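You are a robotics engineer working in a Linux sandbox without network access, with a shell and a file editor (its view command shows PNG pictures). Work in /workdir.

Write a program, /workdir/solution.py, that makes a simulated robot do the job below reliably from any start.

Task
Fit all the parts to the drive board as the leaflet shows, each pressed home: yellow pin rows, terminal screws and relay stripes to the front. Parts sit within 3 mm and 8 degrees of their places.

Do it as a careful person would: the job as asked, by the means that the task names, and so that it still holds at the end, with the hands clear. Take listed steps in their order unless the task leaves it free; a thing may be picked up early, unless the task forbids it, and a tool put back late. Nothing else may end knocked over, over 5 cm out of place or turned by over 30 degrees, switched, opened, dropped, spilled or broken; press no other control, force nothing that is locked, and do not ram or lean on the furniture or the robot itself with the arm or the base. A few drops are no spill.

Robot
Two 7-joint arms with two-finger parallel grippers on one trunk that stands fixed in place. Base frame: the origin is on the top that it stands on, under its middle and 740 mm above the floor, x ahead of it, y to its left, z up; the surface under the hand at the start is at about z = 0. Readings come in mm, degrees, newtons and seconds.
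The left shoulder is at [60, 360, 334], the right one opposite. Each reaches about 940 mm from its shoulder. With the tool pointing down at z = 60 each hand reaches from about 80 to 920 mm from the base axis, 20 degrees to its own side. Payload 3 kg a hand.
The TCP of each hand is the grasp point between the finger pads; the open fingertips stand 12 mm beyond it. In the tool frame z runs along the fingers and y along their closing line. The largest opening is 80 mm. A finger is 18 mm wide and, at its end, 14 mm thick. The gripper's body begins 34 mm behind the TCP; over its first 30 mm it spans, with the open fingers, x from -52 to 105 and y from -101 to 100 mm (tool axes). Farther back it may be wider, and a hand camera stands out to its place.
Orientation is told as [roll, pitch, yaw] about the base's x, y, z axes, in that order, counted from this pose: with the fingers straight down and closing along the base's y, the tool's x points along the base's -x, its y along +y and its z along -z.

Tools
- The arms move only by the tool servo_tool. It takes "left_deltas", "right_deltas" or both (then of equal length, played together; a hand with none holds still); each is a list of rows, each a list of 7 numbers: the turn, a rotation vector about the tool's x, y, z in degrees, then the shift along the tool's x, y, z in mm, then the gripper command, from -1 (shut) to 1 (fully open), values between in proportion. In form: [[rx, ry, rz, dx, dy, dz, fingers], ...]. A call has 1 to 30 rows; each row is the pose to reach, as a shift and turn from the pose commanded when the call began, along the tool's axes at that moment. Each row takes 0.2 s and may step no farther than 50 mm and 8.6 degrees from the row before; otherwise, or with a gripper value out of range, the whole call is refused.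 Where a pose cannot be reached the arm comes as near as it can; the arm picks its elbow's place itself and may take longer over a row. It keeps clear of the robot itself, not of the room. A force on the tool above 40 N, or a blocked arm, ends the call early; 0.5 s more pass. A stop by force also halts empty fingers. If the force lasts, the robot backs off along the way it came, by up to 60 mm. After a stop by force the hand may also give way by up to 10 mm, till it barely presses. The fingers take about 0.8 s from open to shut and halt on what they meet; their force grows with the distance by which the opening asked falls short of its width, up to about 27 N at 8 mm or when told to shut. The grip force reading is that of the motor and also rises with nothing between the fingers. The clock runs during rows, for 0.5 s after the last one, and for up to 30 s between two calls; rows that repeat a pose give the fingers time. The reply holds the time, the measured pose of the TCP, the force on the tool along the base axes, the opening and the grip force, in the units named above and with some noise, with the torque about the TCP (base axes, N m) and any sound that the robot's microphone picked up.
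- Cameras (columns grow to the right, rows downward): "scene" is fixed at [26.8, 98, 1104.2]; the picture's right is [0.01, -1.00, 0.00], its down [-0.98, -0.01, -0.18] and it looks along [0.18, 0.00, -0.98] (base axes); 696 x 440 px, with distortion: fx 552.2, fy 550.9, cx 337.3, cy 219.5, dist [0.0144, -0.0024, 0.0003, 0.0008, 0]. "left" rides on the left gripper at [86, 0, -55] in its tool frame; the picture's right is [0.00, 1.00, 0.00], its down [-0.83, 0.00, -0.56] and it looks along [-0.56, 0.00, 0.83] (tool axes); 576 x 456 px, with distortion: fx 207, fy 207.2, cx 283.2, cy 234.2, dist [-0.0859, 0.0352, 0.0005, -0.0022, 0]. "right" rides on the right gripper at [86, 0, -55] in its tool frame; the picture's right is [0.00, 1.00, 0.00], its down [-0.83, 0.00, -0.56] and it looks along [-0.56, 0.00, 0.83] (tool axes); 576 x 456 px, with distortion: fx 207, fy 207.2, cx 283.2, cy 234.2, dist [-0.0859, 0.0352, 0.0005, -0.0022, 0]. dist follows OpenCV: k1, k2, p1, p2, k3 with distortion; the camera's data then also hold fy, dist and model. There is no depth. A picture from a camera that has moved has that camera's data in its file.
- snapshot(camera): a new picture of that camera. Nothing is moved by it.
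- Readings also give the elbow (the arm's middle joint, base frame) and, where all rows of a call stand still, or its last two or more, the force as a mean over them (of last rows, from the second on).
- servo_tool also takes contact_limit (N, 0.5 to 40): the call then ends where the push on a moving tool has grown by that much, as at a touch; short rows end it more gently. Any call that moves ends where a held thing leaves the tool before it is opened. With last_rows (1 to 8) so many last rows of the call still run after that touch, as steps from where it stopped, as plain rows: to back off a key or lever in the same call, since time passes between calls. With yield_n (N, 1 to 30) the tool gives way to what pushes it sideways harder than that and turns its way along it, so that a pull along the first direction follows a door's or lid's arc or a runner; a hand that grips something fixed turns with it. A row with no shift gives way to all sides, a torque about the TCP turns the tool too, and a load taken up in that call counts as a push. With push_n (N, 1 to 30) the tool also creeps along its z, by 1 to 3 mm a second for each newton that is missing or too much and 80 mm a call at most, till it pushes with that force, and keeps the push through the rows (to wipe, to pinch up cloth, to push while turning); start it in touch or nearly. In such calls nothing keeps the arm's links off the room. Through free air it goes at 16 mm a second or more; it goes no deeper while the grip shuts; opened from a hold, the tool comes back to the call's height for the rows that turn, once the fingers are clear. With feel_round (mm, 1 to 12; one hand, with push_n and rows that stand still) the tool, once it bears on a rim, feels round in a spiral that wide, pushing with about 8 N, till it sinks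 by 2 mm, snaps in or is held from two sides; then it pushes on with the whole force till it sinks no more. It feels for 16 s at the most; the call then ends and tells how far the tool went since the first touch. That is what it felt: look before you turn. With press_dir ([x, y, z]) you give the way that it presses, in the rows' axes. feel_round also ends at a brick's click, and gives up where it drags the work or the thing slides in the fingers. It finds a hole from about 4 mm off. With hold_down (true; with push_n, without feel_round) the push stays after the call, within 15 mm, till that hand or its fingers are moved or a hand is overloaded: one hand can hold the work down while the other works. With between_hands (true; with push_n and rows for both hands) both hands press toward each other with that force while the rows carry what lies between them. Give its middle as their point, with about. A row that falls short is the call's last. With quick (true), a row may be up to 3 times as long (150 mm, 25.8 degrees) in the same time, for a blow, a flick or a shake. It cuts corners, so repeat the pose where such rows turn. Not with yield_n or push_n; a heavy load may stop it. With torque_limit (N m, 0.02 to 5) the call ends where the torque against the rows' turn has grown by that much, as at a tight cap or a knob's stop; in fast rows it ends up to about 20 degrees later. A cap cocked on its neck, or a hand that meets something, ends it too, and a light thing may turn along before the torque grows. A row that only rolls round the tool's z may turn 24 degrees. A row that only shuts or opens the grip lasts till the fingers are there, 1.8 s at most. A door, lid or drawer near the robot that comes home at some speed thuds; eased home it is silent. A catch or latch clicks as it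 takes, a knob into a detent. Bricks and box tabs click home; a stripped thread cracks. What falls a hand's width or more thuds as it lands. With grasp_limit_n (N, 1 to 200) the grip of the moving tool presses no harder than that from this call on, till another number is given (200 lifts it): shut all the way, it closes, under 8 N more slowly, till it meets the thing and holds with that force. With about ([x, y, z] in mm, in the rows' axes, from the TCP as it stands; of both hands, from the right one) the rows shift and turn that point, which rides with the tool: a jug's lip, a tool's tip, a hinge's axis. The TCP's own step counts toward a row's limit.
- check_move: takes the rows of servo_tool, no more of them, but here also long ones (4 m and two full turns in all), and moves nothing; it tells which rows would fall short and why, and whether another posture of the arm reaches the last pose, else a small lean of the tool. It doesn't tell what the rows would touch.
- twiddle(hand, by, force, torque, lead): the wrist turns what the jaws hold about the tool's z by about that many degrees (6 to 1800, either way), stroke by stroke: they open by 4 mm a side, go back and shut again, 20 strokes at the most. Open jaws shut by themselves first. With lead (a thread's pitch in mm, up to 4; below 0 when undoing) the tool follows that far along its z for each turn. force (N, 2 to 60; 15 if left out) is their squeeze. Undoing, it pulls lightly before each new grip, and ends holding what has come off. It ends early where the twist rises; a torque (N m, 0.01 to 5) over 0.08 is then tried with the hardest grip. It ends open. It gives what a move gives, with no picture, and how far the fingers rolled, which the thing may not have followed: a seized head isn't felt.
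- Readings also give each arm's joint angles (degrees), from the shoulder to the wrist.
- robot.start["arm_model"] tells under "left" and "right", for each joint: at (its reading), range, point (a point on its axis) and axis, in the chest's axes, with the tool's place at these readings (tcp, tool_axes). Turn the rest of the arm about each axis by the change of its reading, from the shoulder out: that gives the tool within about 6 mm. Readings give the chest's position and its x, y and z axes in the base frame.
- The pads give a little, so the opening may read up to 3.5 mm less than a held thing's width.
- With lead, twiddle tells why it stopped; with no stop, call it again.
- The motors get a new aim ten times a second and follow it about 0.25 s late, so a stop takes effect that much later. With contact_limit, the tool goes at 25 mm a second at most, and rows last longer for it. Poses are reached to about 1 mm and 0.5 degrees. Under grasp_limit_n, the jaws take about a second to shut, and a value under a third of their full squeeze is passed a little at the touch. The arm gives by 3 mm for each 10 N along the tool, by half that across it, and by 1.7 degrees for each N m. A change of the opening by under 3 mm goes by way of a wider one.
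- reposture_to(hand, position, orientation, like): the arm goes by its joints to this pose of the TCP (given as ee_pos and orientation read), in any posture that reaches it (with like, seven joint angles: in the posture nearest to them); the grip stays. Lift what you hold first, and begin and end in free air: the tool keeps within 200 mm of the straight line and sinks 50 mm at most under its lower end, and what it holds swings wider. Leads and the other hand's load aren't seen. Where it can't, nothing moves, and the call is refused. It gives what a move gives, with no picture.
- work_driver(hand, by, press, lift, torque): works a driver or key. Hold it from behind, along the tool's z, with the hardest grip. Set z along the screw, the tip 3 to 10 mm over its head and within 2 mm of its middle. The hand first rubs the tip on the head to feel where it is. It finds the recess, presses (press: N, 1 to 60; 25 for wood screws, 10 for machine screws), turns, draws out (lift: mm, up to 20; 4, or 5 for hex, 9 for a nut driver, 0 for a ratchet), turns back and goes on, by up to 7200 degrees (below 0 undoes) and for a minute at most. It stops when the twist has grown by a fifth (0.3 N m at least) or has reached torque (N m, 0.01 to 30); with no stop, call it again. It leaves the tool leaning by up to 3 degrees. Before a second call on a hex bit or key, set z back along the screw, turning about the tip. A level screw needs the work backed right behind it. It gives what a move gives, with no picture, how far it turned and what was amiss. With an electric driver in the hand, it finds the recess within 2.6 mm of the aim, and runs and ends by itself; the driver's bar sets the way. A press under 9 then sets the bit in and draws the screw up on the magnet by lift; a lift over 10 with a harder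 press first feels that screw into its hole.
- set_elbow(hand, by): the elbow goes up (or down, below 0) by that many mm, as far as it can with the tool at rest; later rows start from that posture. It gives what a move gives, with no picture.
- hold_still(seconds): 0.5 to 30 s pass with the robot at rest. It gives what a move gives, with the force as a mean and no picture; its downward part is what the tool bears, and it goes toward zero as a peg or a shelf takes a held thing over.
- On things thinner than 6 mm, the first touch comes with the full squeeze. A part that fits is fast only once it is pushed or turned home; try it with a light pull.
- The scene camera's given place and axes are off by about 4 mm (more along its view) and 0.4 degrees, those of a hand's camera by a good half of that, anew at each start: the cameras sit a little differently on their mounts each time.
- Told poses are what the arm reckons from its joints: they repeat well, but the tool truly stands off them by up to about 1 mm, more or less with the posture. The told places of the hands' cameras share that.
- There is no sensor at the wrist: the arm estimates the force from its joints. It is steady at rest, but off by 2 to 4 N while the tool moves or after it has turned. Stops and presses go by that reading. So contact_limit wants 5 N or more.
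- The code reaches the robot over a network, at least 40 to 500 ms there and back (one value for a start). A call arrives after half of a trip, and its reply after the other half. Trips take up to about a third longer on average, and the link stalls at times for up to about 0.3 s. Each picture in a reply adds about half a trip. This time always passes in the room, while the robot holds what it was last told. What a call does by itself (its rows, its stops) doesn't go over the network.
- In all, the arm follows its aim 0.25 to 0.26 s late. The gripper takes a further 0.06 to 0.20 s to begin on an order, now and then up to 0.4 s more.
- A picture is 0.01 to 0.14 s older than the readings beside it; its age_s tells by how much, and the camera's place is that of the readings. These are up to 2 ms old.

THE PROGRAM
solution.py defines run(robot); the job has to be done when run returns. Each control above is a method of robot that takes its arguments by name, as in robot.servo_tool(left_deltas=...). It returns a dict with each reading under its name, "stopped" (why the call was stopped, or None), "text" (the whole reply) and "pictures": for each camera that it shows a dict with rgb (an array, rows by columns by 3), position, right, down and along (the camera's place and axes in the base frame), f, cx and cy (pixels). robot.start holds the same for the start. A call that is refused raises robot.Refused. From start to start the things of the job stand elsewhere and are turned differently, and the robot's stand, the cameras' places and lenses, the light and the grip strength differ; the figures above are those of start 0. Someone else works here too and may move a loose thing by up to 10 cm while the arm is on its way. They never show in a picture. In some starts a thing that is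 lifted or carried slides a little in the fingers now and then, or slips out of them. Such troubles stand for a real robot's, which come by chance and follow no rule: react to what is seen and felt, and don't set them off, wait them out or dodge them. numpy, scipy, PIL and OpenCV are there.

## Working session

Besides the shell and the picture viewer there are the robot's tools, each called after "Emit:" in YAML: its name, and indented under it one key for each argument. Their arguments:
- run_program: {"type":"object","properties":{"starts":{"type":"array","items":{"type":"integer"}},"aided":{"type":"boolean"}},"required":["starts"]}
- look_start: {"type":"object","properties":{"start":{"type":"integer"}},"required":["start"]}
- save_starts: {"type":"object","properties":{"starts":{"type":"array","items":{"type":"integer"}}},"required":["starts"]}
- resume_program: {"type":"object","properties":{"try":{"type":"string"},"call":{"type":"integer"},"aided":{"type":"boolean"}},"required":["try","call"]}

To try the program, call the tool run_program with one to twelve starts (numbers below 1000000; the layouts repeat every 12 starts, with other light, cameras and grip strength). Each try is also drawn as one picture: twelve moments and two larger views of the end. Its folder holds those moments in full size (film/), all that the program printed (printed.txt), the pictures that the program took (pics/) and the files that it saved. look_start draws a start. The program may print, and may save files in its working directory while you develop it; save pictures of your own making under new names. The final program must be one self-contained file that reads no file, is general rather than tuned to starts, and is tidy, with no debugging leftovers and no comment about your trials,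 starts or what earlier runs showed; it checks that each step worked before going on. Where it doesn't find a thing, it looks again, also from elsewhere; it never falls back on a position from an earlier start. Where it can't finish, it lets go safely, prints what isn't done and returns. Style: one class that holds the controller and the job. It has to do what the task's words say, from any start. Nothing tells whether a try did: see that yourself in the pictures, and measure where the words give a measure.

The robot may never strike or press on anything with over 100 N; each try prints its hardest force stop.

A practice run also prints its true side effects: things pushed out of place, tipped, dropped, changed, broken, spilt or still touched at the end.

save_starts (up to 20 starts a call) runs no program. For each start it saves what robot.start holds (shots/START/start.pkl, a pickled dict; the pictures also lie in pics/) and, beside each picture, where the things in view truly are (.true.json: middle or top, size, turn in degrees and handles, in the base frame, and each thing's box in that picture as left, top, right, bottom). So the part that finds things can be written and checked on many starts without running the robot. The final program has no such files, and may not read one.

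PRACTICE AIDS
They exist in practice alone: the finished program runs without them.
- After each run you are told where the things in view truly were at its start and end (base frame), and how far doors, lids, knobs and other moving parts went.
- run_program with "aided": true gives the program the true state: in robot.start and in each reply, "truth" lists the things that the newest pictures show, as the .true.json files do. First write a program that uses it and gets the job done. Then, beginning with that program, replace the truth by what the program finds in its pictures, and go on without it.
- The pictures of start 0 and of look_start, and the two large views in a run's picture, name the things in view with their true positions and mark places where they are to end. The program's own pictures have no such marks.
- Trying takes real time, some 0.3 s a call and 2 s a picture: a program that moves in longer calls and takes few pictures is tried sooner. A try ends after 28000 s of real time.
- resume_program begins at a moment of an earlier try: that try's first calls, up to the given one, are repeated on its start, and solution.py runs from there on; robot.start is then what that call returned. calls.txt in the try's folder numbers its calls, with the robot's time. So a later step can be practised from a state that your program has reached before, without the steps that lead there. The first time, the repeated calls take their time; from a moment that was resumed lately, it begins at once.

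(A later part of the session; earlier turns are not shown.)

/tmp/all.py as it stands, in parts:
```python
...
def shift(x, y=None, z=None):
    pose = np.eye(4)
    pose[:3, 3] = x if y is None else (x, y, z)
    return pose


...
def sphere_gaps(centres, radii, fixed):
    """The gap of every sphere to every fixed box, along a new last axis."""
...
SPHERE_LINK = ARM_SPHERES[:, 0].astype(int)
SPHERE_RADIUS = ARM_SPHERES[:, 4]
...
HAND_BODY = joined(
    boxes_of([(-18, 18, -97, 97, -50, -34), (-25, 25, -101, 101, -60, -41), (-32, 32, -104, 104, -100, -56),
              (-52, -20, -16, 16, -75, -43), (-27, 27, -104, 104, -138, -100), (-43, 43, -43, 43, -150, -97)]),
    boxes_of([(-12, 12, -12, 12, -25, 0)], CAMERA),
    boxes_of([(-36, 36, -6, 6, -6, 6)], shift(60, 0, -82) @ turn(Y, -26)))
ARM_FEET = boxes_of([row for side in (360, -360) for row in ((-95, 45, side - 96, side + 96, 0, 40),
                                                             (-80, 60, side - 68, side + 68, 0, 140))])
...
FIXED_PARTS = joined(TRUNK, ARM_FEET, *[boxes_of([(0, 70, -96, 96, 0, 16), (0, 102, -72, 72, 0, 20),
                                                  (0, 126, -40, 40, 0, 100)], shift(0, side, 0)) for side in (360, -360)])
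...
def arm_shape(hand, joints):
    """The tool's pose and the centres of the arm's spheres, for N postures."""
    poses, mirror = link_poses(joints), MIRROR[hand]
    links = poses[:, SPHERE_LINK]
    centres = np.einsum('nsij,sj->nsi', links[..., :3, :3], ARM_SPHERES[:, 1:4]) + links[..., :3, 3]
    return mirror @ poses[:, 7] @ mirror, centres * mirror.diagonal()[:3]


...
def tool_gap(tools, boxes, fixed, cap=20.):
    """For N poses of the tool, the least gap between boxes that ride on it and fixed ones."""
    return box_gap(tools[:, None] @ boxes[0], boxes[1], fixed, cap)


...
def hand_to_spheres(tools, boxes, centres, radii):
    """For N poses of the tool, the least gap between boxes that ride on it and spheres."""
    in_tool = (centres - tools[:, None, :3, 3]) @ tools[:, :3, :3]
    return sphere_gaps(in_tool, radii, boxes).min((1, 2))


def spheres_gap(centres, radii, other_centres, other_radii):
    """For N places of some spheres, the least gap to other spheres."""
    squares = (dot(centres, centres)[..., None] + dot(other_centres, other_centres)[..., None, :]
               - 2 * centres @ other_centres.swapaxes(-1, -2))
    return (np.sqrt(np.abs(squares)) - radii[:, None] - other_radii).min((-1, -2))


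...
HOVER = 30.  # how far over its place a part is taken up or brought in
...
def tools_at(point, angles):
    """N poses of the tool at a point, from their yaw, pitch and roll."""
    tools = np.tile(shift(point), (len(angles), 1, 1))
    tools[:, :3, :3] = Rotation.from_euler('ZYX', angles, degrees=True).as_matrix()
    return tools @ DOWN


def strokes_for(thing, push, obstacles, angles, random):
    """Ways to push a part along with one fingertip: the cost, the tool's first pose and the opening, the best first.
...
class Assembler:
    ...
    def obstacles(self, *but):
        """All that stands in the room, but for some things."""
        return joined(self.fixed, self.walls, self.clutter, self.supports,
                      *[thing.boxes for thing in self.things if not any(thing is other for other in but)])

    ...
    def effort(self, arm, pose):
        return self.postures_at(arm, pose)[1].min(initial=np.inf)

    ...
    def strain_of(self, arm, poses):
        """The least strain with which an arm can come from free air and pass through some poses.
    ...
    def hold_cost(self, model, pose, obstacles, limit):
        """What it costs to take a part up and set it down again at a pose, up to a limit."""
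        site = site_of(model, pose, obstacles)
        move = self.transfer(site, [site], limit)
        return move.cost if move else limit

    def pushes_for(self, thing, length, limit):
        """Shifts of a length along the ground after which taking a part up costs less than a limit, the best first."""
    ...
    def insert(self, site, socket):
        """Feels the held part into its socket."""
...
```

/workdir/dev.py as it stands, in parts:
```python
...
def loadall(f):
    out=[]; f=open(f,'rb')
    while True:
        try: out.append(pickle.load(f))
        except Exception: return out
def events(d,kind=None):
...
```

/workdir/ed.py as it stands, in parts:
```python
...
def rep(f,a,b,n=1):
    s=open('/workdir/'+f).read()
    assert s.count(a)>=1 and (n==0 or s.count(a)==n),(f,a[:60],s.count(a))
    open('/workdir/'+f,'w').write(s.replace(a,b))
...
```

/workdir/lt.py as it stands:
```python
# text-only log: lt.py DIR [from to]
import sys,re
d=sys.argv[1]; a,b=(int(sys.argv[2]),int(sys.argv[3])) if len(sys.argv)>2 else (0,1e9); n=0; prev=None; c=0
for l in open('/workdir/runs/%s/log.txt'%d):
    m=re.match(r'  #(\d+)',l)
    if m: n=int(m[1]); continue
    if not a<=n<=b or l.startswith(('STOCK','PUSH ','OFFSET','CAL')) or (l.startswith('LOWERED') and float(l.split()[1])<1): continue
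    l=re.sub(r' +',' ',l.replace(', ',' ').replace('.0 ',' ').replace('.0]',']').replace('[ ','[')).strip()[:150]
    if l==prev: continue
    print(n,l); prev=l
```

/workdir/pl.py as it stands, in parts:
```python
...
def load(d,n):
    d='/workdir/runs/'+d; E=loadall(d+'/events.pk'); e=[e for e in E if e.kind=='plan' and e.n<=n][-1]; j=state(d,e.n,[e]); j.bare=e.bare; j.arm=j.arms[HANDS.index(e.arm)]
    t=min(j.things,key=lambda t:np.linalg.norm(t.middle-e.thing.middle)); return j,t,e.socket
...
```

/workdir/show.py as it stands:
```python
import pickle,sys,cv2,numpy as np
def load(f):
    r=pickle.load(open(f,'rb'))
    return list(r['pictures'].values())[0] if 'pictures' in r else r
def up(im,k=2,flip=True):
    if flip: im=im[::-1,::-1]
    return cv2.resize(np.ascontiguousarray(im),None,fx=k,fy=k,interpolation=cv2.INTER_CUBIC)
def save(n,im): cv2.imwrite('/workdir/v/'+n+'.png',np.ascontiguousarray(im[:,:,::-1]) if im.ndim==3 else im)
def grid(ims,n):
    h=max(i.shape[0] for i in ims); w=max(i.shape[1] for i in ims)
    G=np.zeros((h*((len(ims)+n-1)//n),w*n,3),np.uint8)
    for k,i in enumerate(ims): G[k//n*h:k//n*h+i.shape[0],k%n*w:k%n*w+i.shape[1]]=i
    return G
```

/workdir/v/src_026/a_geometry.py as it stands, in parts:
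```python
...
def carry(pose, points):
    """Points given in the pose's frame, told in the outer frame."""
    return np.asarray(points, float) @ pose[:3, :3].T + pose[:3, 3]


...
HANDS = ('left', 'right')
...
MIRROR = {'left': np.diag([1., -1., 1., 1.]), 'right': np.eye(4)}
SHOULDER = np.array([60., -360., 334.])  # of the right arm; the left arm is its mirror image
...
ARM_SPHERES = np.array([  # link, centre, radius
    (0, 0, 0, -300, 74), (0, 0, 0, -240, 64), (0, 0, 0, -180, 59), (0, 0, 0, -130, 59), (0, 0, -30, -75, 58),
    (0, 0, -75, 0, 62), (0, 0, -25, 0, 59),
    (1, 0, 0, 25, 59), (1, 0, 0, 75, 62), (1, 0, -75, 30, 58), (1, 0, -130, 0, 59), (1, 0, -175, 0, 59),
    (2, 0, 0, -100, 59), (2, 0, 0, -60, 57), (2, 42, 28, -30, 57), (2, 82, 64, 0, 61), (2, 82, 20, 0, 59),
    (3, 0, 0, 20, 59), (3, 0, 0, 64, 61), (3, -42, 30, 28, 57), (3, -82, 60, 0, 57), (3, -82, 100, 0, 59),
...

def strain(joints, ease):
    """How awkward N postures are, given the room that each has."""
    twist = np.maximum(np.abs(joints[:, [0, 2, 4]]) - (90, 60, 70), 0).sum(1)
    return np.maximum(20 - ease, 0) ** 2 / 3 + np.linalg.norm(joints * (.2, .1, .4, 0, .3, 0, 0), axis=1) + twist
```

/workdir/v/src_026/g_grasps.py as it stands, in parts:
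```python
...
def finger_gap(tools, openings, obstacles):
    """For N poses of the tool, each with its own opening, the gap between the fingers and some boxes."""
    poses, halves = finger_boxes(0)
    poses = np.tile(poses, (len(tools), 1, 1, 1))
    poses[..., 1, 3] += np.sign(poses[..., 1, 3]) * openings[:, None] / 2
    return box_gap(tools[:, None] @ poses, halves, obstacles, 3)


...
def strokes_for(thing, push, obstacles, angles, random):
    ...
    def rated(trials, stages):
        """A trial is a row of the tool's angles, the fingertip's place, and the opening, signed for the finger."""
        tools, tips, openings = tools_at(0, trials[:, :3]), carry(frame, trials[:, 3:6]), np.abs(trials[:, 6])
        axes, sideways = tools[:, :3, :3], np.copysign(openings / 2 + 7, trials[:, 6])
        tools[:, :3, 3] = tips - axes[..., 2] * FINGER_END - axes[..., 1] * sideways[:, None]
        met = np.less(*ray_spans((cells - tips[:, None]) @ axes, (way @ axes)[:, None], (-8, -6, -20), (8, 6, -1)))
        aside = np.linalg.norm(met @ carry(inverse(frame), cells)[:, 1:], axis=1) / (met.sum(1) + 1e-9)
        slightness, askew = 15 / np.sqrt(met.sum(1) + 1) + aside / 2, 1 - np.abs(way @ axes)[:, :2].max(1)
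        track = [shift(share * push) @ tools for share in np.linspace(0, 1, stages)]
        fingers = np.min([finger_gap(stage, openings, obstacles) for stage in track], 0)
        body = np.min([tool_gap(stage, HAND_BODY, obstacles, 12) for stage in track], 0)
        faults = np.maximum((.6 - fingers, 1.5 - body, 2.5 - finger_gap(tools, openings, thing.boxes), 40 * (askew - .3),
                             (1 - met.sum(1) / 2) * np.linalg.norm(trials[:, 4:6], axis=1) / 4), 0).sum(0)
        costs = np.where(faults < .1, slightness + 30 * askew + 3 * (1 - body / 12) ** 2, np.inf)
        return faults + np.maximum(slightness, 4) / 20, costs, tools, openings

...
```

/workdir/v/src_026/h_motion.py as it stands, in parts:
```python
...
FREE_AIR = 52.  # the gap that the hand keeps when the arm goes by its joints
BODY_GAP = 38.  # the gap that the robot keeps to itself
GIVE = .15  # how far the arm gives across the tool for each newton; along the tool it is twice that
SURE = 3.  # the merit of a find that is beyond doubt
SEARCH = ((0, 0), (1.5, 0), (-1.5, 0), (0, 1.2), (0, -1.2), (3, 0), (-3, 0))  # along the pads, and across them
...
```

```bash
cd /workdir && cat pl.py; cat > a.py <<'EOF'
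import pickle,glob,sys,numpy as np
def tape(d):
    f=open(d+'/tape.pk','rb')
    while 1:
        try: yield pickle.load(f)
        except Exception: return
for d in sorted(glob.glob('runs/02[1256]_*')):
    prev=None
    for n,name,kw,r in tape(d):
        if isinstance(r,dict) and any('out of reach' in k for k in r):
            k=[k for k in r if 'out of reach' in k][0]
            h='left' if 'left' in k else 'right'
            print(d[5:],n,str(r[k])[:330],r[h+'_ee_pos'],[round(x) for x in r[h+'_joint angles']])
EOF
python3 a.py; grep -n "JOINT_LOW\b.*=\|JOINT_HIGH.*=" src/a_geometry.py; grep -n "def joint_room" -A4 src/a_geometry.py; grep -n "def followed" -A28 src/a_geometry.py
```

```text
# replay a plan event: pl.py DIR n
from t12 import *
from t17 import state
def load(d,n):
    d='/workdir/runs/'+d; E=loadall(d+'/events.pk'); e=[e for e in E if e.kind=='plan' and e.n<=n][-1]; j=state(d,e.n,[e]); j.bare=e.bare; j.arm=j.arms[HANDS.index(e.arm)]
    t=min(j.things,key=lambda t:np.linalg.norm(t.middle-e.thing.middle)); return j,t,e.socket
if __name__=='__main__':
  for n in sys.argv[2:]:
    j,t,s=load(sys.argv[1],int(n)); t0=time.time(); S=site_of(t.model,t.pose,j.obstacles(t)); m=j.transfer(S,[S],50); print(n,t.middle,t.moves,t.setbacks,'here',m and desc(m)); j.random=np.random.default_rng(int(n)); m=j.plan(t,s) or print("  again") or j.plan(t,s,270,(1,)); print('  plan',m and desc(m),time.time()-t0)
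025_start144 130 row 2 (row 2: the arm would meet the robot's body; short by 6.0 mm and 0.0 degrees) [181.2, 355.2, 65.4] [59, 70, 24, 53, 14, 79, -146]
025_start146 143 row 1 (row 1: the arm would meet the robot's body; short by 3.0 mm and 0.0 degrees) [185.2, 306.4, 50.1] [33, 57, 46, 106, 25, 18, 78]
025_start155 288 row 4 (row 4: the arm would meet the robot's body; short by 13.0 mm and 5.0 degrees) [157.7, 433.3, 69.5] [-6, 8, -15, 168, -11, 59, -4]
025_start155 317 row 5 (row 5: the arm would meet the robot's body; short by 14.0 mm and 0.0 degrees) [155.1, 434.5, 98.6] [-22, -1, -3, 170, -10, 65, -2]
025_start155 428 row 2 (row 2: the arm would meet the robot's body; short by 4.0 mm and 0.0 degrees) [148.1, 448.8, 52.6] [-24, 12, -5, 167, -14, 56, -2]
026_start160 1662 row 7 (row 7: the arm would meet the robot's body; short by 4.0 mm and 0.0 degrees) [247.7, 347.3, 60.7] [38, 73, 55, 71, -43, 64, 90]
026_start161 275 row 2 (row 2: the arm would meet the robot's body; short by 8.0 mm and 0.0 degrees) [152.8, 439.5, 55.5] [-17, 11, -10, 167, -9, 56, -3]
026_start161 305 row 2 (row 2: the arm would meet the robot's body; short by 9.0 mm and 0.0 degrees) [153.5, 440.4, 56.1] [-18, 12, -9, 167, -9, 57, -3]
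026_start167 255 row 2 (row 2: the arm would meet the robot's body; short by 9.0 mm and 0.0 degrees) [155.8, 425.2, 70.7] [75, 58, -77, 171, 62, 84, -200]
201:JOINT_LOW = np.array([-164., -99., -164., 6., -164., -33., -209.])
202:JOINT_HIGH = np.array([164., 99., 164., 174., 164., 179., 119.])
299:def joint_room(joints):
300-    return np.minimum(joints - JOINT_LOW, JOINT_HIGH - joints)
301-
302-
303-@functools.cache
282:def followed(hand, joints, tools):
283-    """How N postures change as the tool passes through some poses, and whether each keeps up with it."""
284-    track, keeps_up = [], np.ones(len(joints), bool)
285-    for tool in MIRROR[hand] @ tools @ MIRROR[hand]:
286-        for _ in range(3):
287-            poses = link_poses(joints)
288-            axes, at = poses[:, :7, :3, 2] * JOINT_SIGN[:, None], poses[:, 7, :3]
289-            miss = np.c_[tool[..., :3, 3] - at[..., 3], 100 * np.cross(at[..., :3], tool[..., :3, :3], axis=-2).sum(-1)]
290-            rates = np.concatenate([np.cross(axes, at[:, None, :, 3] - poses[:, :7, :3, 3]), 200 * axes], -1)
291-            free = rates * np.clip(joint_room(joints) / 6, .01, 1)[..., None]
292-            step = free @ np.linalg.solve(rates.swapaxes(1, 2) @ free + np.eye(6), miss[..., None])
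293-            joints = np.clip(joints + np.clip(np.degrees(step[..., 0]), -9, 9), JOINT_LOW, JOINT_HIGH)
294-        keeps_up &= np.abs(miss).max(1) < 1
295-        track.append(joints)
296-    return np.stack(track, 1), keeps_up
297-
298-
299-def joint_room(joints):
300-    return np.minimum(joints - JOINT_LOW, JOINT_HIGH - joints)
301-
302-
303-@functools.cache
304-def finger_boxes(opening):
305-    """The boxes of both fingers in the tool's frame."""
306-    sides = [turn(Z, angle) @ shift(0, opening / 2, 0) for angle in (0, 180)]
307-    return joined(*[boxes_of([(-9, 9, 0, 14, -8, FINGER_END)], side) for side in sides],
308-                  *[boxes_of([(-9.5, 9.5, -11, 0, -46, -4)], side @ shift(0, 14, FINGER_END) @ turn(X, 19))
309-                    for side in sides])
310-
```

```bash
cd /workdir && sed -n 190,262p src/a_geometry.py; cat t12.py | head -20
```

```text
HANDS = ('left', 'right')
DOWN = np.diag([-1., 1., -1., 1.])
MIRROR = {'left': np.diag([1., -1., 1., 1.]), 'right': np.eye(4)}
SHOULDER = np.array([60., -360., 334.])  # of the right arm; the left arm is its mirror image
LINKS = ((0, 0, 0), (0, 0, -90), (0, 316, 90), (82.5, 0, 90), (-82.5, 384, -90), (0, 0, 90), (88, 0, 90))
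TOOL_LENGTH = 207.
LINK_STEPS = np.array([shift(a, 0, 0) @ turn(X, twist) @ shift(0, 0, d) for a, d, twist in LINKS])
TOOL_STEP = shift(0, 0, TOOL_LENGTH) @ turn(Z, 180)
JOINT_SIGN = np.array([1., 1., 1., -1., 1., -1., 1.])
JOINT_ZERO = np.array([0., 0., 0., 0., 0., 180., 0.])
JOINT_LOW = np.array([-164., -99., -164., 6., -164., -33., -209.])
JOINT_HIGH = np.array([164., 99., 164., 174., 164., 179., 119.])
ARM_SPHERES = np.array([  # link, centre, radius
    (0, 0, 0, -300, 74), (0, 0, 0, -240, 64), (0, 0, 0, -180, 59), (0, 0, 0, -130, 59), (0, 0, -30, -75, 58),
    (0, 0, -75, 0, 62), (0, 0, -25, 0, 59),
    (1, 0, 0, 25, 59), (1, 0, 0, 75, 62), (1, 0, -75, 30, 58), (1, 0, -130, 0, 59), (1, 0, -175, 0, 59),
    (2, 0, 0, -100, 59), (2, 0, 0, -60, 57), (2, 42, 28, -30, 57), (2, 82, 64, 0, 61), (2, 82, 20, 0, 59),
    (3, 0, 0, 20, 59), (3, 0, 0, 64, 61), (3, -42, 30, 28, 57), (3, -82, 60, 0, 57), (3, -82, 100, 0, 59),
    (4, 0, 0, -235, 59), (4, 0, 20, -195, 54), (4, 0, 55, -150, 46), (4, 0, 72, -105, 44), (4, 0, 80, -60, 46),
    (4, 0, 80, 0, 56), (4, 0, 45, 0, 52),
    (5, 0, 0, 0, 52), (5, 45, 10, 0, 52), (5, 88, 40, 0, 53), (5, 88, -12, 0, 52), (6, 0, 0, 62, 48)], float)
SPHERE_LINK = ARM_SPHERES[:, 0].astype(int)
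SPHERE_RADIUS = ARM_SPHERES[:, 4]
FINGER_END = 12.
CAMERA = np.array([[0, -.827, -.562, 85.7], [1, 0, 0, 0], [0, -.562, .827, -54.6], [0, 0, 0, 1]])
HAND_BODY = joined(
    boxes_of([(-18, 18, -97, 97, -50, -34), (-25, 25, -101, 101, -60, -41), (-32, 32, -104, 104, -100, -56),
              (-52, -20, -16, 16, -75, -43), (-27, 27, -104, 104, -138, -100), (-43, 43, -43, 43, -150, -97)]),
    boxes_of([(-12, 12, -12, 12, -25, 0)], CAMERA),
    boxes_of([(-36, 36, -6, 6, -6, 6)], shift(60, 0, -82) @ turn(Y, -26)))
ARM_FEET = boxes_of([row for side in (360, -360) for row in ((-95, 45, side - 96, side + 96, 0, 40),
                                                             (-80, 60, side - 68, side + 68, 0, 140))])
TRUNK = joined(boxes_of([(-125, 73, -27, 27, 76, 106), (-50, 50, -50, 50, 0, 30), (-45, 45, -38, 38, 0, 76)]),
               boxes_of([(-19, 19, -19, 19, 0, 1200)], shift(0, 0, 100) @ turn(Y, -14)))
FIXED_PARTS = joined(TRUNK, ARM_FEET, *[boxes_of([(0, 70, -96, 96, 0, 16), (0, 102, -72, 72, 0, 20),
                                                  (0, 126, -40, 40, 0, 100)], shift(0, side, 0)) for side in (360, -360)])


def link_poses(joints):
    """The poses of the right arm's seven links and its tool, for N postures."""
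    angles = np.radians(np.atleast_2d(joints) * JOINT_SIGN + JOINT_ZERO)
    turns = np.tile(np.eye(4), angles.shape + (1, 1))
    turns[..., 0, 0] = turns[..., 1, 1] = np.cos(angles)
    turns[..., 1, 0], turns[..., 0, 1] = np.sin(angles), -np.sin(angles)
    steps = [*(LINK_STEPS @ turns).swapaxes(0, 1), TOOL_STEP]
    return np.stack(list(itertools.accumulate(steps, np.matmul, initial=shift(SHOULDER)))[1:], 1)


def arm_shape(hand, joints):
    """The tool's pose and the centres of the arm's spheres, for N postures."""
    poses, mirror = link_poses(joints), MIRROR[hand]
    links = poses[:, SPHERE_LINK]
    centres = np.einsum('nsij,sj->nsi', links[..., :3, :3], ARM_SPHERES[:, 1:4]) + links[..., :3, 3]
    return mirror @ poses[:, 7] @ mirror, centres * mirror.diagonal()[:3]


def postures(hand, tool, last_joint=None, margin=1.):
    """All postures that reach the tool's pose, for a range of angles of the last joint."""
    tool = MIRROR[hand] @ tool @ MIRROR[hand]
    if last_joint is None:
        last_joint = np.arange(JOINT_LOW[6] + 2, JOINT_HIGH[6], 3.)
    t7 = np.radians(last_joint)
    x6 = np.sin(t7)[:, None] * tool[:3, 1] - np.cos(t7)[:, None] * tool[:3, 0]
    y6 = -tool[:3, 2]
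    reach = SHOULDER - (tool[:3, 3] + TOOL_LENGTH * y6 - LINKS[6][0] * x6)
    upper, lower, crank = LINKS[2][1], LINKS[4][1], LINKS[3][0]
    l1, l2 = np.hypot(upper, crank), np.hypot(lower, crank)
    found = []
    with np.errstate(invalid='ignore'):
        t4 = (np.arctan2(upper, crank) + np.arctan2(lower, crank) - 2 * np.pi
              + np.arccos((l1 * l1 + l2 * l2 - dot(reach, reach)) / (2 * l1 * l2)))
        c4, s4 = np.cos(t4)[:, None], np.sin(t4)[:, None]
from dev import *
from multiprocessing import Pool
W=pickle.load(open('worlds.pkl','rb'))
W[3].parts.append(('purple gyro module',shift(315,333,11)@turn(Z,55)@turn(X,180)))
def world(L):
    r=Record(start=dict(start(0)))
    for h in HANDS: r.start[h+'_joint angles']=PARKED
    j=Assembler(r); w=W[L]; vars(j).update(vars(w)); j.arm=j.arms[0]
    j.things=[Record(model=model_of(n),socket=None,moves=0) for n,p in w.parts]
    for t,(n,p) in zip(j.things,w.parts): put(t,p)
    return j
def put(t,p): t.pose=p; t.boxes=placed(p,t.model.boxes); t.middle=carry(p,t.model.middle); t.examined=True
def tilt(T): return np.degrees(np.arccos(min(1,-T[2,2])))*np.sign(T[2,0])
def desc(p):
    g=p.start.grasps; i=p.index; G=g.poses[i]
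    return '%s %s c%.1f w%.1f [%.0f %.1f s%.0f]>[%.0f %.1f s%.0f]'%(p.arm.name[0],'xyz'[np.abs(G[:3,1]).argmax()],p.cost,g.weakness[i],*[x for s in (p.start,p.goal) for x in (tilt(s.pose@G),s.costs[i],s.strains[p.arm.name,g.way[i]])])+(' skew%d'%p.start.skew if p.start.skew else '')+('' if p.goal.in_socket else ' @%s t%.0f'%(p.goal.pose[:3,3].round().astype(int),yt(p.goal.pose)[1]))
def job(L):
    j=world(L); out=[]; T=time.time()
    for s in SOCKETS:
        t=next(t for t in j.things if t.model.name==s.name and not t.socket); o='L%d %s %s t%.0f'%(L,s.name[:10],t.middle.round().astype(int),yt(t.pose)[1]); t0=time.time(); c=0
```

```bash
cd /workdir && cat > a.py <<'EOF'
from dev import *
import glob
def tape(d):
    f=open(d+'/tape.pk','rb')
    while 1:
        try: yield pickle.load(f)
        except Exception: return
bad=[];good=[];ref=[]
for d in sorted(glob.glob('runs/0[12]*_*')):
    try:
      for n,name,kw,r in tape(d):
        if isinstance(r,str):
            if 'like' in kw: ref.append((d,n,kw['like'],r))
            continue
        if 'time' not in r or name=='start': continue
        h=kw.get('hand') or ('left' if 'left_deltas' in kw else 'right')
        k=[k for k in r if 'out of reach' in k]
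        if k and 'body' in str(r[k[0]]): bad.append((d,n,h,r[h+'_joint angles']))
        elif not k: good.append(r[h+'_joint angles'])
    except FileNotFoundError: pass
def comps(q):
    T,C=arm_shape('right',np.array(q,float))
    number = np.arange(len(SPHERE_LINK)) - np.argmax(SPHERE_LINK == 4)
    lower, wrist = SPHERE_LINK <= 1, number >= 3
    L=C[:,SPHERE_LINK>=1],SPHERE_RADIUS[SPHERE_LINK>=1]
    return np.array([spheres_gap(C[:, lower], SPHERE_RADIUS[lower], C[:, wrist], SPHERE_RADIUS[wrist] - 5),hand_to_spheres(T,HAND_BODY,C[:,lower],SPHERE_RADIUS[lower]),hand_to_spheres(T,HAND_BODY,C[:,(number>=0)&(number<4)],SPHERE_RADIUS[(number>=0)&(number<4)]),
      sphere_gaps(*L,ARM_FEET).min((1,2)),tool_gap(T,HAND_BODY,ARM_FEET,90)+12,tool_gap(T,HAND_BODY,FIXED_PARTS,90)]).T
B=comps([b[3] for b in bad])
for b,c in zip(bad,B):
    T,C=arm_shape('right',np.array([b[3]],float)); low=SPHERE_LINK<=1
    g=sphere_gaps((C[:,low]-T[:,None,:3,3])@T[:,:3,:3],SPHERE_RADIUS[low],HAND_BODY)[0]
    print(b[0][5:],b[1],np.round(b[3]).astype(int),c.round(),np.unravel_index(g.argmin(),g.shape))
good=np.array(good); G=np.concatenate([comps(good[i:i+2000]) for i in range(0,len(good),2000)])
print(len(G)); print(np.sort(G,0)[[0,3,10,30,100,300]])
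pickle.dump((bad,good,G),open('v/self.pk','wb'))
print(len(ref)); 
for r in ref[-12:]: print(r[0],r[1],np.round(r[2]),comps([r[2]]).round(),r[3][:100])
EOF
python3 a.py
```

```text
013_start60 220 [ 59  37  18 123  20   6   3] [292. 416. 130. 132.  70.  27.] (0, 6)
013_start60 323 [  45   58   38   87  -62   37 -200] [304. 502. 133. 113.  86.  20.] (11, 4)
013_start60 335 [ 46  74  48  67 -77  34  60] [326. 540. 134.  82.  81.  36.] (11, 4)
013_start60 339 [ 53  65  32  71 -57  30  68] [326. 528. 133.  90. 102.  35.] (11, 4)
013_start60 348 [ 56  66  29  71 -58  26  59] [326. 539. 134.  73.  80.  35.] (11, 4)
013_start60 349 [ 56  66  29  71 -58  25  59] [326. 539. 134.  73.  80.  35.] (11, 4)
013_start60 350 [ 56  66  29  71 -58  25  59] [326. 539. 134.  73.  80.  35.] (11, 4)
013_start60 351 [ 56  66  29  71 -58  25  59] [326. 539. 134.  73.  80.  35.] (11, 4)
013_start60 352 [ 56  66  29  71 -58  25  59] [326. 539. 134.  73.  80.  35.] (11, 4)
013_start60 353 [ 56  66  28  71 -58  25  59] [326. 539. 134.  72.  78.  34.] (11, 4)
013_start60 354 [ 56  66  28  71 -58  25  59] [327. 539. 134.  72.  79.  35.] (11, 4)
013_start60 358 [ 52  64  35  73 -62  30  59] [323. 534. 134.  90.  87.  36.] (11, 4)
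013_start60 359 [ 52  64  35  73 -62  30  59] [323. 534. 134.  90.  87.  36.] (11, 4)
013_start64 242 [-143   31   47  159  152  -22   20] [ 73.  27. 113.  64.  35.  23.] (1, 3)
013_start64 247 [  21  -42 -108  160  144  -17  105] [ 47.  29. 117.  93.  39.  27.] (1, 2)
013_start64 389 [-26  17  62 165 151   0  87] [ 25.  25. 126. 116.  89.  12.] (1, 2)
013_start64 448 [   1   36   53  164 -148   -6   18] [ 17.  37. 126.  94.  45.  19.] (3, 4)
013_start64 449 [   1   35   53  164 -148   -7   18] [ 18.  36. 125.  94.  45.  20.] (3, 4)
020_start114 1000 [  2  15  58 171 -11  47  18] [ 39.  42. 143. 126.  49.  37.] (2, 6)
025_start144 130 [  59   70   24   53   14   79 -146] [367. 502. 130. 132.  99.  38.] (11, 2)
025_start146 143 [ 33  57  46 106  25  18  78] [325. 463. 132. 132. 102.  57.] (8, 4)
025_start155 288 [ -6   8 -15 168 -11  59  -4] [121.  46. 132. 132.  94.  53.] (2, 6)
025_start155 317 [-22  -1  -3 170 -10  65  -2] [107.  42. 130. 134. 102.  62.] (3, 6)
025_start155 428 [-24  12  -5 167 -14  56  -2] [117.  47. 133. 134.  87.  50.] (2, 6)
026_start160 1662 [ 38  73  55  71 -43  64  90] [332. 479. 102. 132. 102.  49.] (11, 4)
026_start161 275 [-17  11 -10 167  -9  56  -3] [127.  44. 133. 133.  88.  55.] (2, 6)
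026_start161 305 [-18  12  -9 167  -9  57  -3] [127.  46. 133. 133.  90.  56.] (2, 6)
026_start167 255 [  75   58  -77  171   62   84 -200] [ 53.  48. 112. 132.  71.  46.] (2, 3)
48379
[[14.12 17.19 24.14 45.76 32.19  2.28]
 [15.09 19.33 46.29 47.7  39.27  2.48]
 [21.91 34.68 51.4  52.57 41.67  4.28]
 [34.48 38.44 55.72 59.   48.89  6.46]
 [40.3  42.05 62.78 67.71 57.04 10.75]
 [47.7  46.96 73.27 91.06 64.99 17.64]]
90
runs/025_start153 343 [  24.  -25.  -51.  148. -132.  -25.  -54.] [[119. 173. 112. 132. 102.  90.]] it found no way there; nothing moved
runs/025_start155 480 [ -22.    6.   44.  160.  100.   -9. -124.] [[137. 160. 127. 134. 102.  90.]] it found no way there; nothing moved
runs/025_start155 613 [ -61.   11.   86.  151.  149.  -27. -127.] [[ 84.  97. 112. 136. 102.  90.]] it found no way there; nothing moved
runs/025_start155 903 [  36.   37.   18.   98.   21.   73. -138.] [[336. 427. 128. 132. 102.  90.]] it found no way there; nothing moved
runs/026_start157 790 [ 131.   16.  -74.  154.  -97.   24. -206.] [[ 52. 166. 132. 132. 102.  90.]] it found no way there; nothing moved
runs/026_start160 286 [-37.   2.   5. 153. 140. -10. -30.] [[150. 131. 125. 136. 102.  90.]] it found no way there; nothing moved
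runs/026_start160 487 [-74.   3.  57. 155. 161. -23. -88.] [[ 75.  66. 112. 136. 102.  55.]] it found no way there; nothing moved
runs/026_start161 786 [ 35. -20. -43. 131. -97.  -8.  36.] [[188. 319. 127. 132. 102.  90.]] it found no way there; nothing moved
runs/026_start162 307 [-29.   4.  29. 158. 117. -12. -91.] [[145. 143. 120. 135. 102.  90.]] it found no way there; nothing moved
runs/026_start162 787 [-52.  13.  37. 142. 115.  -8. -53.] [[210. 237. 127. 136. 102.  90.]] it found no way there; nothing moved
runs/026_start164 260 [  16.  -15.  -40.  155. -125.   -4. -105.] [[ 88. 186. 126. 132. 102.  90.]] it found no way there; nothing moved
runs/026_start166 835 [ 69. -10. -21. 144.  27.  44. -63.] [[249. 287. 117. 132. 102.  90.]] it found no way there; nothing moved
```

```bash
cd /workdir && cat > b.py <<'EOF'
from dev import *
bad,good,G=pickle.load(open('v/self.pk','rb'))
q=good[G[:,1]<70]; T,C=arm_shape('right',q); low=SPHERE_LINK<=1
g=sphere_gaps((C[:,low]-T[:,None,:3,3])@T[:,:3,:3],SPHERE_RADIUS[low],HAND_BODY)
for b in range(7):
    print(b,[np.sort(g[:,s,b])[[0,2,6,20]].round().astype(int).tolist() for s in range(5)])
q=np.array([b[3] for b in bad if b[3][3]>150]); T,C=arm_shape('right',q)
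g=sphere_gaps((C[:,low]-T[:,None,:3,3])@T[:,:3,:3],SPHERE_RADIUS[low],HAND_BODY)
for a,x in zip(q,g): print(a.round(),x.min(0).round(),x.argmin(0))
EOF
python3 b.py
```

```text
0 [[33, 38, 39, 45], [35, 45, 47, 50], [45, 47, 49, 56], [47, 49, 56, 63], [48, 51, 56, 64]]
1 [[26, 40, 42, 45], [25, 44, 46, 49], [43, 45, 47, 53], [45, 47, 52, 57], [44, 47, 50, 59]]
2 [[25, 41, 43, 50], [17, 41, 45, 48], [21, 41, 44, 49], [38, 42, 47, 51], [34, 37, 41, 47]]
3 [[38, 39, 41, 48], [40, 41, 43, 46], [42, 45, 46, 55], [53, 57, 58, 66], [58, 71, 77, 86]]
4 [[50, 54, 61, 65], [26, 48, 50, 52], [19, 44, 48, 51], [25, 42, 46, 51], [18, 19, 37, 42]]
5 [[70, 77, 78, 82], [55, 59, 63, 69], [57, 61, 62, 68], [61, 62, 64, 69], [48, 51, 58, 67]]
6 [[42, 46, 47, 52], [39, 39, 40, 44], [39, 40, 41, 45], [41, 44, 45, 50], [35, 44, 49, 62]]
[-143.   31.   47.  159.  152.  -22.   20.] [ 55.  52.  51.  27.  74.  58. 148. 118.] [0 1 1 1 2 2 0 1]
[  21.  -42. -108.  160.  144.  -17.  105.] [ 35.  31.  29. 118.  30.  67. 129. 133.] [1 1 1 1 4 4 0 1]
[-26.  17.  62. 165. 151.  -0.  87.] [ 35.  30.  25.  98.  30.  67. 163. 138.] [0 0 1 1 2 3 0 1]
[   1.   36.   53.  164. -148.   -6.   18.] [ 58.  51.  44. 138.  37.  77. 139. 140.] [1 1 1 2 3 8 0 2]
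[   1.   35.   53.  164. -148.   -7.   18.] [ 57.  50.  44. 137.  36.  75. 140. 140.] [1 1 2 2 3 8 0 2]
[  2.  15.  58. 171. -11.  47.  18.] [ 75.  76.  82. 105. 121. 107.  42.  57.] [0 1 1 0 1 2 2 2]
[ -6.   8. -15. 168. -11.  59.  -4.] [ 60.  63.  74.  91. 114. 103.  46.  62.] [1 1 1 0 2 2 2 2]
[-22.  -1.  -3. 170. -10.  65.  -2.] [ 69.  70.  78.  97. 118. 105.  42.  57.] [1 2 2 1 2 3 3 3]
[-24.  12.  -5. 167. -14.  56.  -2.] [ 60.  62.  71.  89. 113. 104.  47.  62.] [1 1 1 0 1 2 2 2]
[-17.  11. -10. 167.  -9.  56.  -3.] [ 65.  67.  77.  91. 119. 108.  44.  60.] [1 1 1 0 1 2 2 2]
[-18.  12.  -9. 167.  -9.  57.  -3.] [ 67.  69.  78.  92. 120. 109.  46.  61.] [1 1 1 0 1 2 2 2]
[  75.   58.  -77.  171.   62.   84. -200.] [ 55.  57.  60.  48.  93.  81. 137. 132.] [1 1 2 2 4 4 0 1]
```

```bash
cd /workdir && cat > a.py <<'EOF'
from pl import *
def one(a):
    d,n=a
    j,t,s=load(d,n); t0=time.time(); j.random=np.random.default_rng(n); O=j.obstacles(t)
    h=j.hold_cost(t.model,t.pose,O,47); out=['%s %s hold %.1f'%(n,t.middle,h)]
    angles = j.random.uniform((-180, -55, -30), (180, 38, 30), (2000, 3))
    tools = tools_at(t.middle + 12 * Z, angles)
    R=[row for row, tool in zip(angles, tools) if any(j.effort(arm, tool) < np.inf for arm in j.arms)]
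    out.append('reach %d %.0fs %s'%(len(R),time.time()-t0,np.round(R[:8]).tolist()))
    for l in (40,70,120):
        P=j.pushes_for(t,l,h-2); out.append(str([(round(float(c),1),p[:2].round().tolist()) for c,p in P])+' %.0fs'%(time.time()-t0))
        for c,push in P[:6]:
            S=strokes_for(t,push,O,R[:200] or angles,j.random); ok=[]
            for cost,tool,o in S[:40]:
                way = [shift(0, 0, HOVER) @ tool, tool, shift(push) @ tool, shift(push + HOVER * Z) @ tool]
                ok+=[(arm.name[0],round(j.strain_of(arm,way))) for arm in j.arms if j.strain_of(arm,way)<np.inf]
            out.append('   %s %d %s %.0fs'%(push.round(),len(S),ok[:6],time.time()-t0))
    print('\n'.join(out),flush=True)
Pool(2).map(one,[('026_start161',322),('026_start161',197)])
EOF
python3 a.py
```

```text
197 [198.01 277.57   6.33] hold 2.0
reach 402 21s [[174.0, -53.0, -30.0], [121.0, -31.0, 27.0], [124.0, 6.0, 25.0], [144.0, -22.0, -29.0], [105.0, -40.0, 0.0], [172.0, -35.0, 17.0], [125.0, -26.0, -5.0], [11.0, 22.0, 28.0]]
[] 21s
[] 22s
[] 22s
322 [145.91 436.23   5.43] hold 47.0
reach 34 14s [[-178.0, -55.0, 26.0], [-152.0, -44.0, -7.0], [-109.0, -49.0, -16.0], [-151.0, -42.0, 15.0], [-135.0, -44.0, -10.0], [-172.0, -44.0, 15.0], [176.0, -48.0, 21.0], [-144.0, -53.0, -22.0]]
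[(9.5, [39.0, 10.0]), (10.2, [40.0, 0.0]), (10.2, [39.0, -10.0]), (10.3, [35.0, -20.0]), (10.4, [28.0, 28.0]), (10.5, [28.0, -28.0]), (11.2, [20.0, 35.0]), (11.4, [35.0, 20.0])] 26s
   [39. 10.  0.] 41 [] 29s
   [40.  0.  0.] 53 [] 31s
   [ 39. -10.   0.] 50 [] 33s
   [ 35. -20.   0.] 56 [] 35s
   [28. 28.  0.] 42 [] 37s
   [ 28. -28.   0.] 54 [] 39s
[(7.3, [49.0, 49.0]), (7.8, [35.0, 61.0]), (8.1, [61.0, 35.0]), (9.2, [68.0, -18.0]), (11.2, [68.0, 18.0]), (11.3, [70.0, 0.0]), (11.5, [18.0, 68.0]), (11.5, [61.0, -35.0]), (12.9, [0.0, 70.0]), (15.5, [49.0, -49.0])] 57s
   [49. 49.  0.] 21 [] 59s
   [35. 61.  0.] 26 [] 61s
   [61. 35.  0.] 29 [] 63s
   [ 68. -18.   0.] 39 [] 65s
   [68. 18.  0.] 26 [] 67s
   [70.  0.  0.] 35 [] 69s
[(6.2, [60.0, 104.0]), (9.8, [31.0, 116.0]), (10.0, [60.0, -104.0]), (10.2, [0.0, 120.0])] 79s
   [ 60. 104.   0.] 5 [] 80s
   [ 31. 116.   0.] 3 [] 81s
   [  60. -104.    0.] 21 [] 83s
   [  0. 120.   0.] 11 [] 85s
```

```bash
cd /workdir && cat > b.py <<'EOF'
from ed import *
f='src/a_geometry.py'
rep(f,"""def strain(joints, ease):""",'''def column_room(tools):
    """For N poses of the tool, the room that the hand has to spare toward the columns that the arms stand on."""
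    centres = np.concatenate([carry(MIRROR[hand], SHOULDER + ARM_SPHERES[:4, 1:4]) for hand in HANDS])
    return np.minimum(hand_to_spheres(tools, HAND_BODY, centres, np.tile(SPHERE_RADIUS[:4], 2)),
                      tool_gap(tools, HAND_BODY, ARM_FEET, 60) + 12) - BODY_GAP


def strain(joints, ease):''')
rep(f,"""FINGER_END = 12.
""","""BODY_GAP = 38.  # the gap that the robot keeps to itself
FINGER_END = 12.
""")
rep('src/h_motion.py',"""BODY_GAP = 38.  # the gap that the robot keeps to itself
""","")
rep('src/g_grasps.py',"""        faults = np.maximum((.6 - fingers, 1.5 - body, 2.5 - finger_gap(tools, openings, thing.boxes), 40 * (askew - .3),
                             (1 - met.sum(1) / 2) * np.linalg.norm(trials[:, 4:6], axis=1) / 4), 0).sum(0)
""","""        astray = (1 - met.sum(1) / 2) * np.linalg.norm(trials[:, 4:6], axis=1) / 4
        faults = np.maximum((.6 - fingers, 1.5 - body, 2.5 - finger_gap(tools, openings, thing.boxes),
                             40 * (askew - .3), astray, (9 - column_room(tools)) / 3), 0).sum(0)
""")
EOF
python3 b.py; sed -i "s/('026_start161',197)/('026_start161',198)/" a.py; python3 - <<'EOF'
import sys; sys.path.insert(0,'/workdir')
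from pl import *
E=loadall('/workdir/runs/026_start161/events.pk'); print([(e.n,e.thing.middle.round().tolist()) for e in E if e.kind=='plan'][:5])
E=loadall('/workdir/runs/026_start167/events.pk'); print([(e.n,e.thing.middle.round().tolist()) for e in E if e.kind=='plan'][:8])
EOF
python3 a.py
```

```text
[(153, [198.0, 278.0, 6.0]), (198, [132.0, 468.0, 5.0]), (248, [146.0, 436.0, 5.0]), (254, [146.0, 436.0, 5.0]), (269, [146.0, 436.0, 5.0])]
[(153, [145.0, 521.0, 6.0]), (162, [145.0, 520.0, 6.0]), (212, [139.0, 478.0, 6.0]), (239, [152.0, 447.0, 5.0]), (264, [151.0, 448.0, 6.0]), (299, [152.0, 88.0, 5.0]), (335, [180.0, 213.0, 6.0]), (384, [304.0, 393.0, 10.0])]
322 [145.91 436.23   5.43] hold 47.0
reach 34 12s [[-178.0, -55.0, 26.0], [-152.0, -44.0, -7.0], [-109.0, -49.0, -16.0], [-151.0, -42.0, 15.0], [-135.0, -44.0, -10.0], [-172.0, -44.0, 15.0], [176.0, -48.0, 21.0], [-144.0, -53.0, -22.0]]
[(9.5, [39.0, 10.0]), (10.2, [40.0, 0.0]), (10.2, [39.0, -10.0]), (10.3, [35.0, -20.0]), (10.4, [28.0, 28.0]), (10.5, [28.0, -28.0]), (11.2, [20.0, 35.0]), (11.4, [35.0, 20.0])] 23s
   [39. 10.  0.] 0 [] 25s
   [40.  0.  0.] 2 [] 27s
   [ 39. -10.   0.] 3 [] 29s
   [ 35. -20.   0.] 6 [('l', 180), ('l', 169)] 32s
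   [28. 28.  0.] 0 [] 34s
   [ 28. -28.   0.] 23 [('l', 139)] 36s
[(7.3, [49.0, 49.0]), (7.8, [35.0, 61.0]), (8.1, [61.0, 35.0]), (9.2, [68.0, -18.0]), (11.2, [68.0, 18.0]), (11.3, [70.0, 0.0]), (11.5, [18.0, 68.0]), (11.5, [61.0, -35.0]), (12.9, [0.0, 70.0]), (15.5, [49.0, -49.0])] 53s
   [49. 49.  0.] 0 [] 55s
   [35. 61.  0.] 0 [] 56s
   [61. 35.  0.] 0 [] 58s
   [ 68. -18.   0.] 0 [] 60s
   [68. 18.  0.] 0 [] 63s
   [70.  0.  0.] 0 [] 65s
[(6.2, [60.0, 104.0]), (9.8, [31.0, 116.0]), (10.0, [60.0, -104.0]), (10.2, [0.0, 120.0])] 77s
   [ 60. 104.   0.] 0 [] 78s
   [ 31. 116.   0.] 0 [] 79s
   [  60. -104.    0.] 7 [] 82s
   [  0. 120.   0.] 0 [] 85s
198 [132.22 468.42   5.24] hold 47.0
reach 25 11s [[-100.0, -28.0, -24.0], [-128.0, -52.0, -25.0], [-157.0, -36.0, 11.0], [-133.0, -50.0, -15.0], [-125.0, -51.0, -20.0], [-148.0, -37.0, -14.0], [-107.0, -25.0, -20.0], [-179.0, -53.0, 19.0]]
[(9.3, [40.0, 0.0]), (11.3, [39.0, 10.0]), (11.6, [35.0, 20.0]), (11.8, [28.0, 28.0]), (12.6, [20.0, 35.0]), (13.1, [10.0, 39.0])] 25s
   [40.  0.  0.] 39 [('l', 116)] 28s
   [39. 10.  0.] 23 [] 30s
   [35. 20.  0.] 5 [] 32s
   [28. 28.  0.] 2 [] 34s
   [20. 35.  0.] 0 [] 36s
   [10. 39.  0.] 2 [] 38s
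[(7.4, [68.0, 18.0]), (8.6, [70.0, 0.0]), (8.9, [61.0, 35.0]), (9.6, [49.0, 49.0]), (10.3, [68.0, -18.0]), (10.3, [35.0, 61.0]), (11.5, [18.0, 68.0]), (11.6, [49.0, -49.0]), (11.7, [61.0, -35.0])] 58s
   [68. 18.  0.] 12 [] 60s
   [70.  0.  0.] 26 [] 62s
   [61. 35.  0.] 1 [] 64s
   [49. 49.  0.] 1 [] 67s
   [ 68. -18.   0.] 34 [('l', 130)] 69s
   [35. 61.  0.] 0 [] 71s
[(8.3, [85.0, -85.0]), (8.4, [60.0, 104.0]), (10.1, [31.0, 116.0]), (10.4, [104.0, -60.0]), (17.4, [85.0, 85.0]), (21.8, [60.0, -104.0])] 80s
   [ 85. -85.   0.] 28 [] 83s
   [ 60. 104.   0.] 0 [] 85s
   [ 31. 116.   0.] 0 [] 86s
   [104. -60.   0.] 10 [] 88s
   [85. 85.  0.] 0 [] 91s
   [  60. -104.    0.] 33 [] 93s
```

```bash
cd /workdir && python3 lt.py 026_start162 440 800 | grep -v "^[0-9]* \(LOWERED\|OFFSET\|PUSH\|AGAIN\)" | cut -c1-170 | head -40; python3 lt.py 026_start162 | grep STOCK | cut -c1-100 | head -16 | grep driver; echo; python3 lt.py 026_start160 | grep "STOCK black" | cut -c1-100 | head -2; python3 lt.py 026_start160 1200 1660 | grep -v "^[0-9]* \(LOWERED\|OFFSET\|PUSH\|AGAIN\)" | cut -c1-170 | head -50
```

```text
470 FIT red driver module e1.3 c1.3 r0.31 a0 rest [327.7 383.8 34.3] [-90.3 0. ] TRUE [328 384 35] -90 0
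470 FILLED red driver module
470 FILL red driver module -4 8
484 FIT red driver module e0.8 c0.2 r0.82 a4 [241.1 743.9 0.8] [ 1. 104.3] TRUE [242 737 4] -180 71
488 FIT red driver module e0.8 c0.2 r0.30 a3 [240.9 743. 0.7] [ 0.3 110.3] TRUE [242 737 4] -180 71
488 SETBACK the red driver module is not where it was seen
495 SETBACK no camera can get a view
543 SETBACK no red driver module is to be seen
543 UNFILLED red driver module
543 FILL red driver module -4 8
549 SETBACK no camera can get a view
600 FIT red driver module e1.2 c0.5 r0.86 a7 [241.7 749.1 7.7] [-0.6 32.1] TRUE [242 737 4] -180 71
612 FIT red driver module e0.8 c0.1 r0.94 a3 [241.2 743.2 1.8] [ 0.5 108.4] TRUE [242 737 4] -180 71
612 SETBACK the red driver module is not where it was seen
620 SETBACK no camera can get a view
667 SETBACK no red driver module is to be seen
667 UNFILLED red driver module
667 FILL red driver module -4 8
679 SETBACK no camera can get a view
715 FIT red driver module e1.1 c0.4 r0.82 a7 [241.6 749.4 7.5] [0.6 28.7] TRUE [242 737 4] -180 71
719 FIT red driver module e0.8 c0.2 r0.73 a0 [241.4 738.7 4.6] [-178.4 31.1] TRUE [242 737 4] -180 71
719 PLAN left x c19.6 w4.9 width 9 G [-2. 10.3 31.6] [-26 2.6 s98]>[5 0.1 s33] @[336 592 14] t0
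745 FIT red driver module e1.3 c1 r0.65 a0 rest [337.7 570.7 21.2] [-173.6 104.7] TRUE [338 571 21] -174 105
745 PLAN left x c18.5 w2.5 width 20.6 G [-0. -10.8 11.1] [55 1.6 s73]>[-30 1.2 s18] @[455 596 2] t20
773 FIT red driver module e1 c0.8 r0.28 a0 rest [454.2 592.7 11. ] [-21.7 0. ] TRUE [454 593 11] -21 0
773 PLAN left y c6.8 w1.8 width 9 G [5. 0. 24.3] [0 0 s20]>[0 0.1 s135] SOCKET

1265 FIT black relay e-0.1 c0.6 r0.95 a2 rest [267.3 344.8 39.7] [82.9 90. ] TRUE [252 347 40] -90 65
1265 SETBACK the black relay is not where it was seen
1289 FIT black relay e0.1 c0.9 r0.99 a4 rest [329.7 513.5 7.6] [-2.8 90. ] TRUE [322 348 40] -90 1
1289 SETBACK the black relay is not where it was seen
1317 FIT black relay e0.2 c0.4 r0.78 a9 rest [214. 517.1 9.4] [25.4 90. ] TRUE [252 347 40] -90 65
1317 SETBACK the black relay is not where it was seen
1330 SETBACK no camera can get a view
1351 SETBACK the right arm finds no way there
1351 SETBACK no camera can get a view
1384 FIT black relay e0.5 c-0.7 r-64.85 a1 [-26.5 789. 5.1] [91.4 169.5] TRUE [252 347 40] -90 65
1384 SETBACK the black relay is not where it was seen
1388 SETBACK no camera can get a view
1438 FIT black relay e0.2 c-0.2 r0.34 a1 [476.3 791.6 -5.6] [-90.5 59.2] TRUE [322 348 40] -90 1
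1438 SETBACK the black relay is not where it was seen
1440 SETBACK no camera can get a view
1453 FIT black relay e0.1 c1.1 r1.00 a0 rest [336.1 511.3 11.3] [-101.5 90. ] TRUE [322 348 40] -90 1
1457 FIT black relay e0.1 c1.2 r0.96 a4 rest [329. 513.7 9.1] [-102.2 90. ] TRUE [322 348 40] -90 1
1457 SETBACK the black relay is not where it was seen
1485 FIT black relay e0.2 c0.6 r0.76 a1 rest [232. 523.4 14.6] [88.4 90. ] TRUE [252 347 40] -90 65
1489 FIT black relay e0.2 c0.2 r0.96 a2 rest [233. 520.7 13.9] [-84.9 90. ] TRUE [252 347 40] -90 65
1489 SETBACK the black relay is not where it was seen
1501 SETBACK no camera can get a view
1518 SETBACK the right arm finds no way there
1518 SETBACK no camera can get a view
1530 SETBACK no black relay is to be seen
1530 UNFILLED black relay
1530 FILL black relay 42 8
1566 SETBACK no camera can get a view
1578 FIT black relay e0.3 c-0.3 r-36.27 a4 [57.1 791.9 -6.5] [-86.6 157. ] TRUE [252 347 40] -90 65
1578 SETBACK the black relay is not where it was seen
1591 SETBACK no camera can get a view
1601 FIT black relay e0.5 c0.5 r0.53 a14 [197.9 706.9 -4.3] [33.8 97.2] TRUE [252 347 40] -90 65
1601 SETBACK the black relay is not where it was seen
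1624 FIT black relay e0.2 c0.8 r0.68 a2 rest [211.9 521.6 13. ] [-90.4 90. ] TRUE [252 347 40] -90 65
1624 SETBACK the black relay is not where it was seen
1643 SETBACK no camera can get a view
1658 FIT black relay e1 c1.5 r0.76 a0 [252.2 347.1 39.6] [-90.2 65.3] TRUE [252 347 40] -90 65
1658 PLAN right x c11.1 w0.8 width 15.2 G [0. 10.4 27.5] [15 0.3 s77]>[65 2.2 s15] @[285 144 17] t15
```

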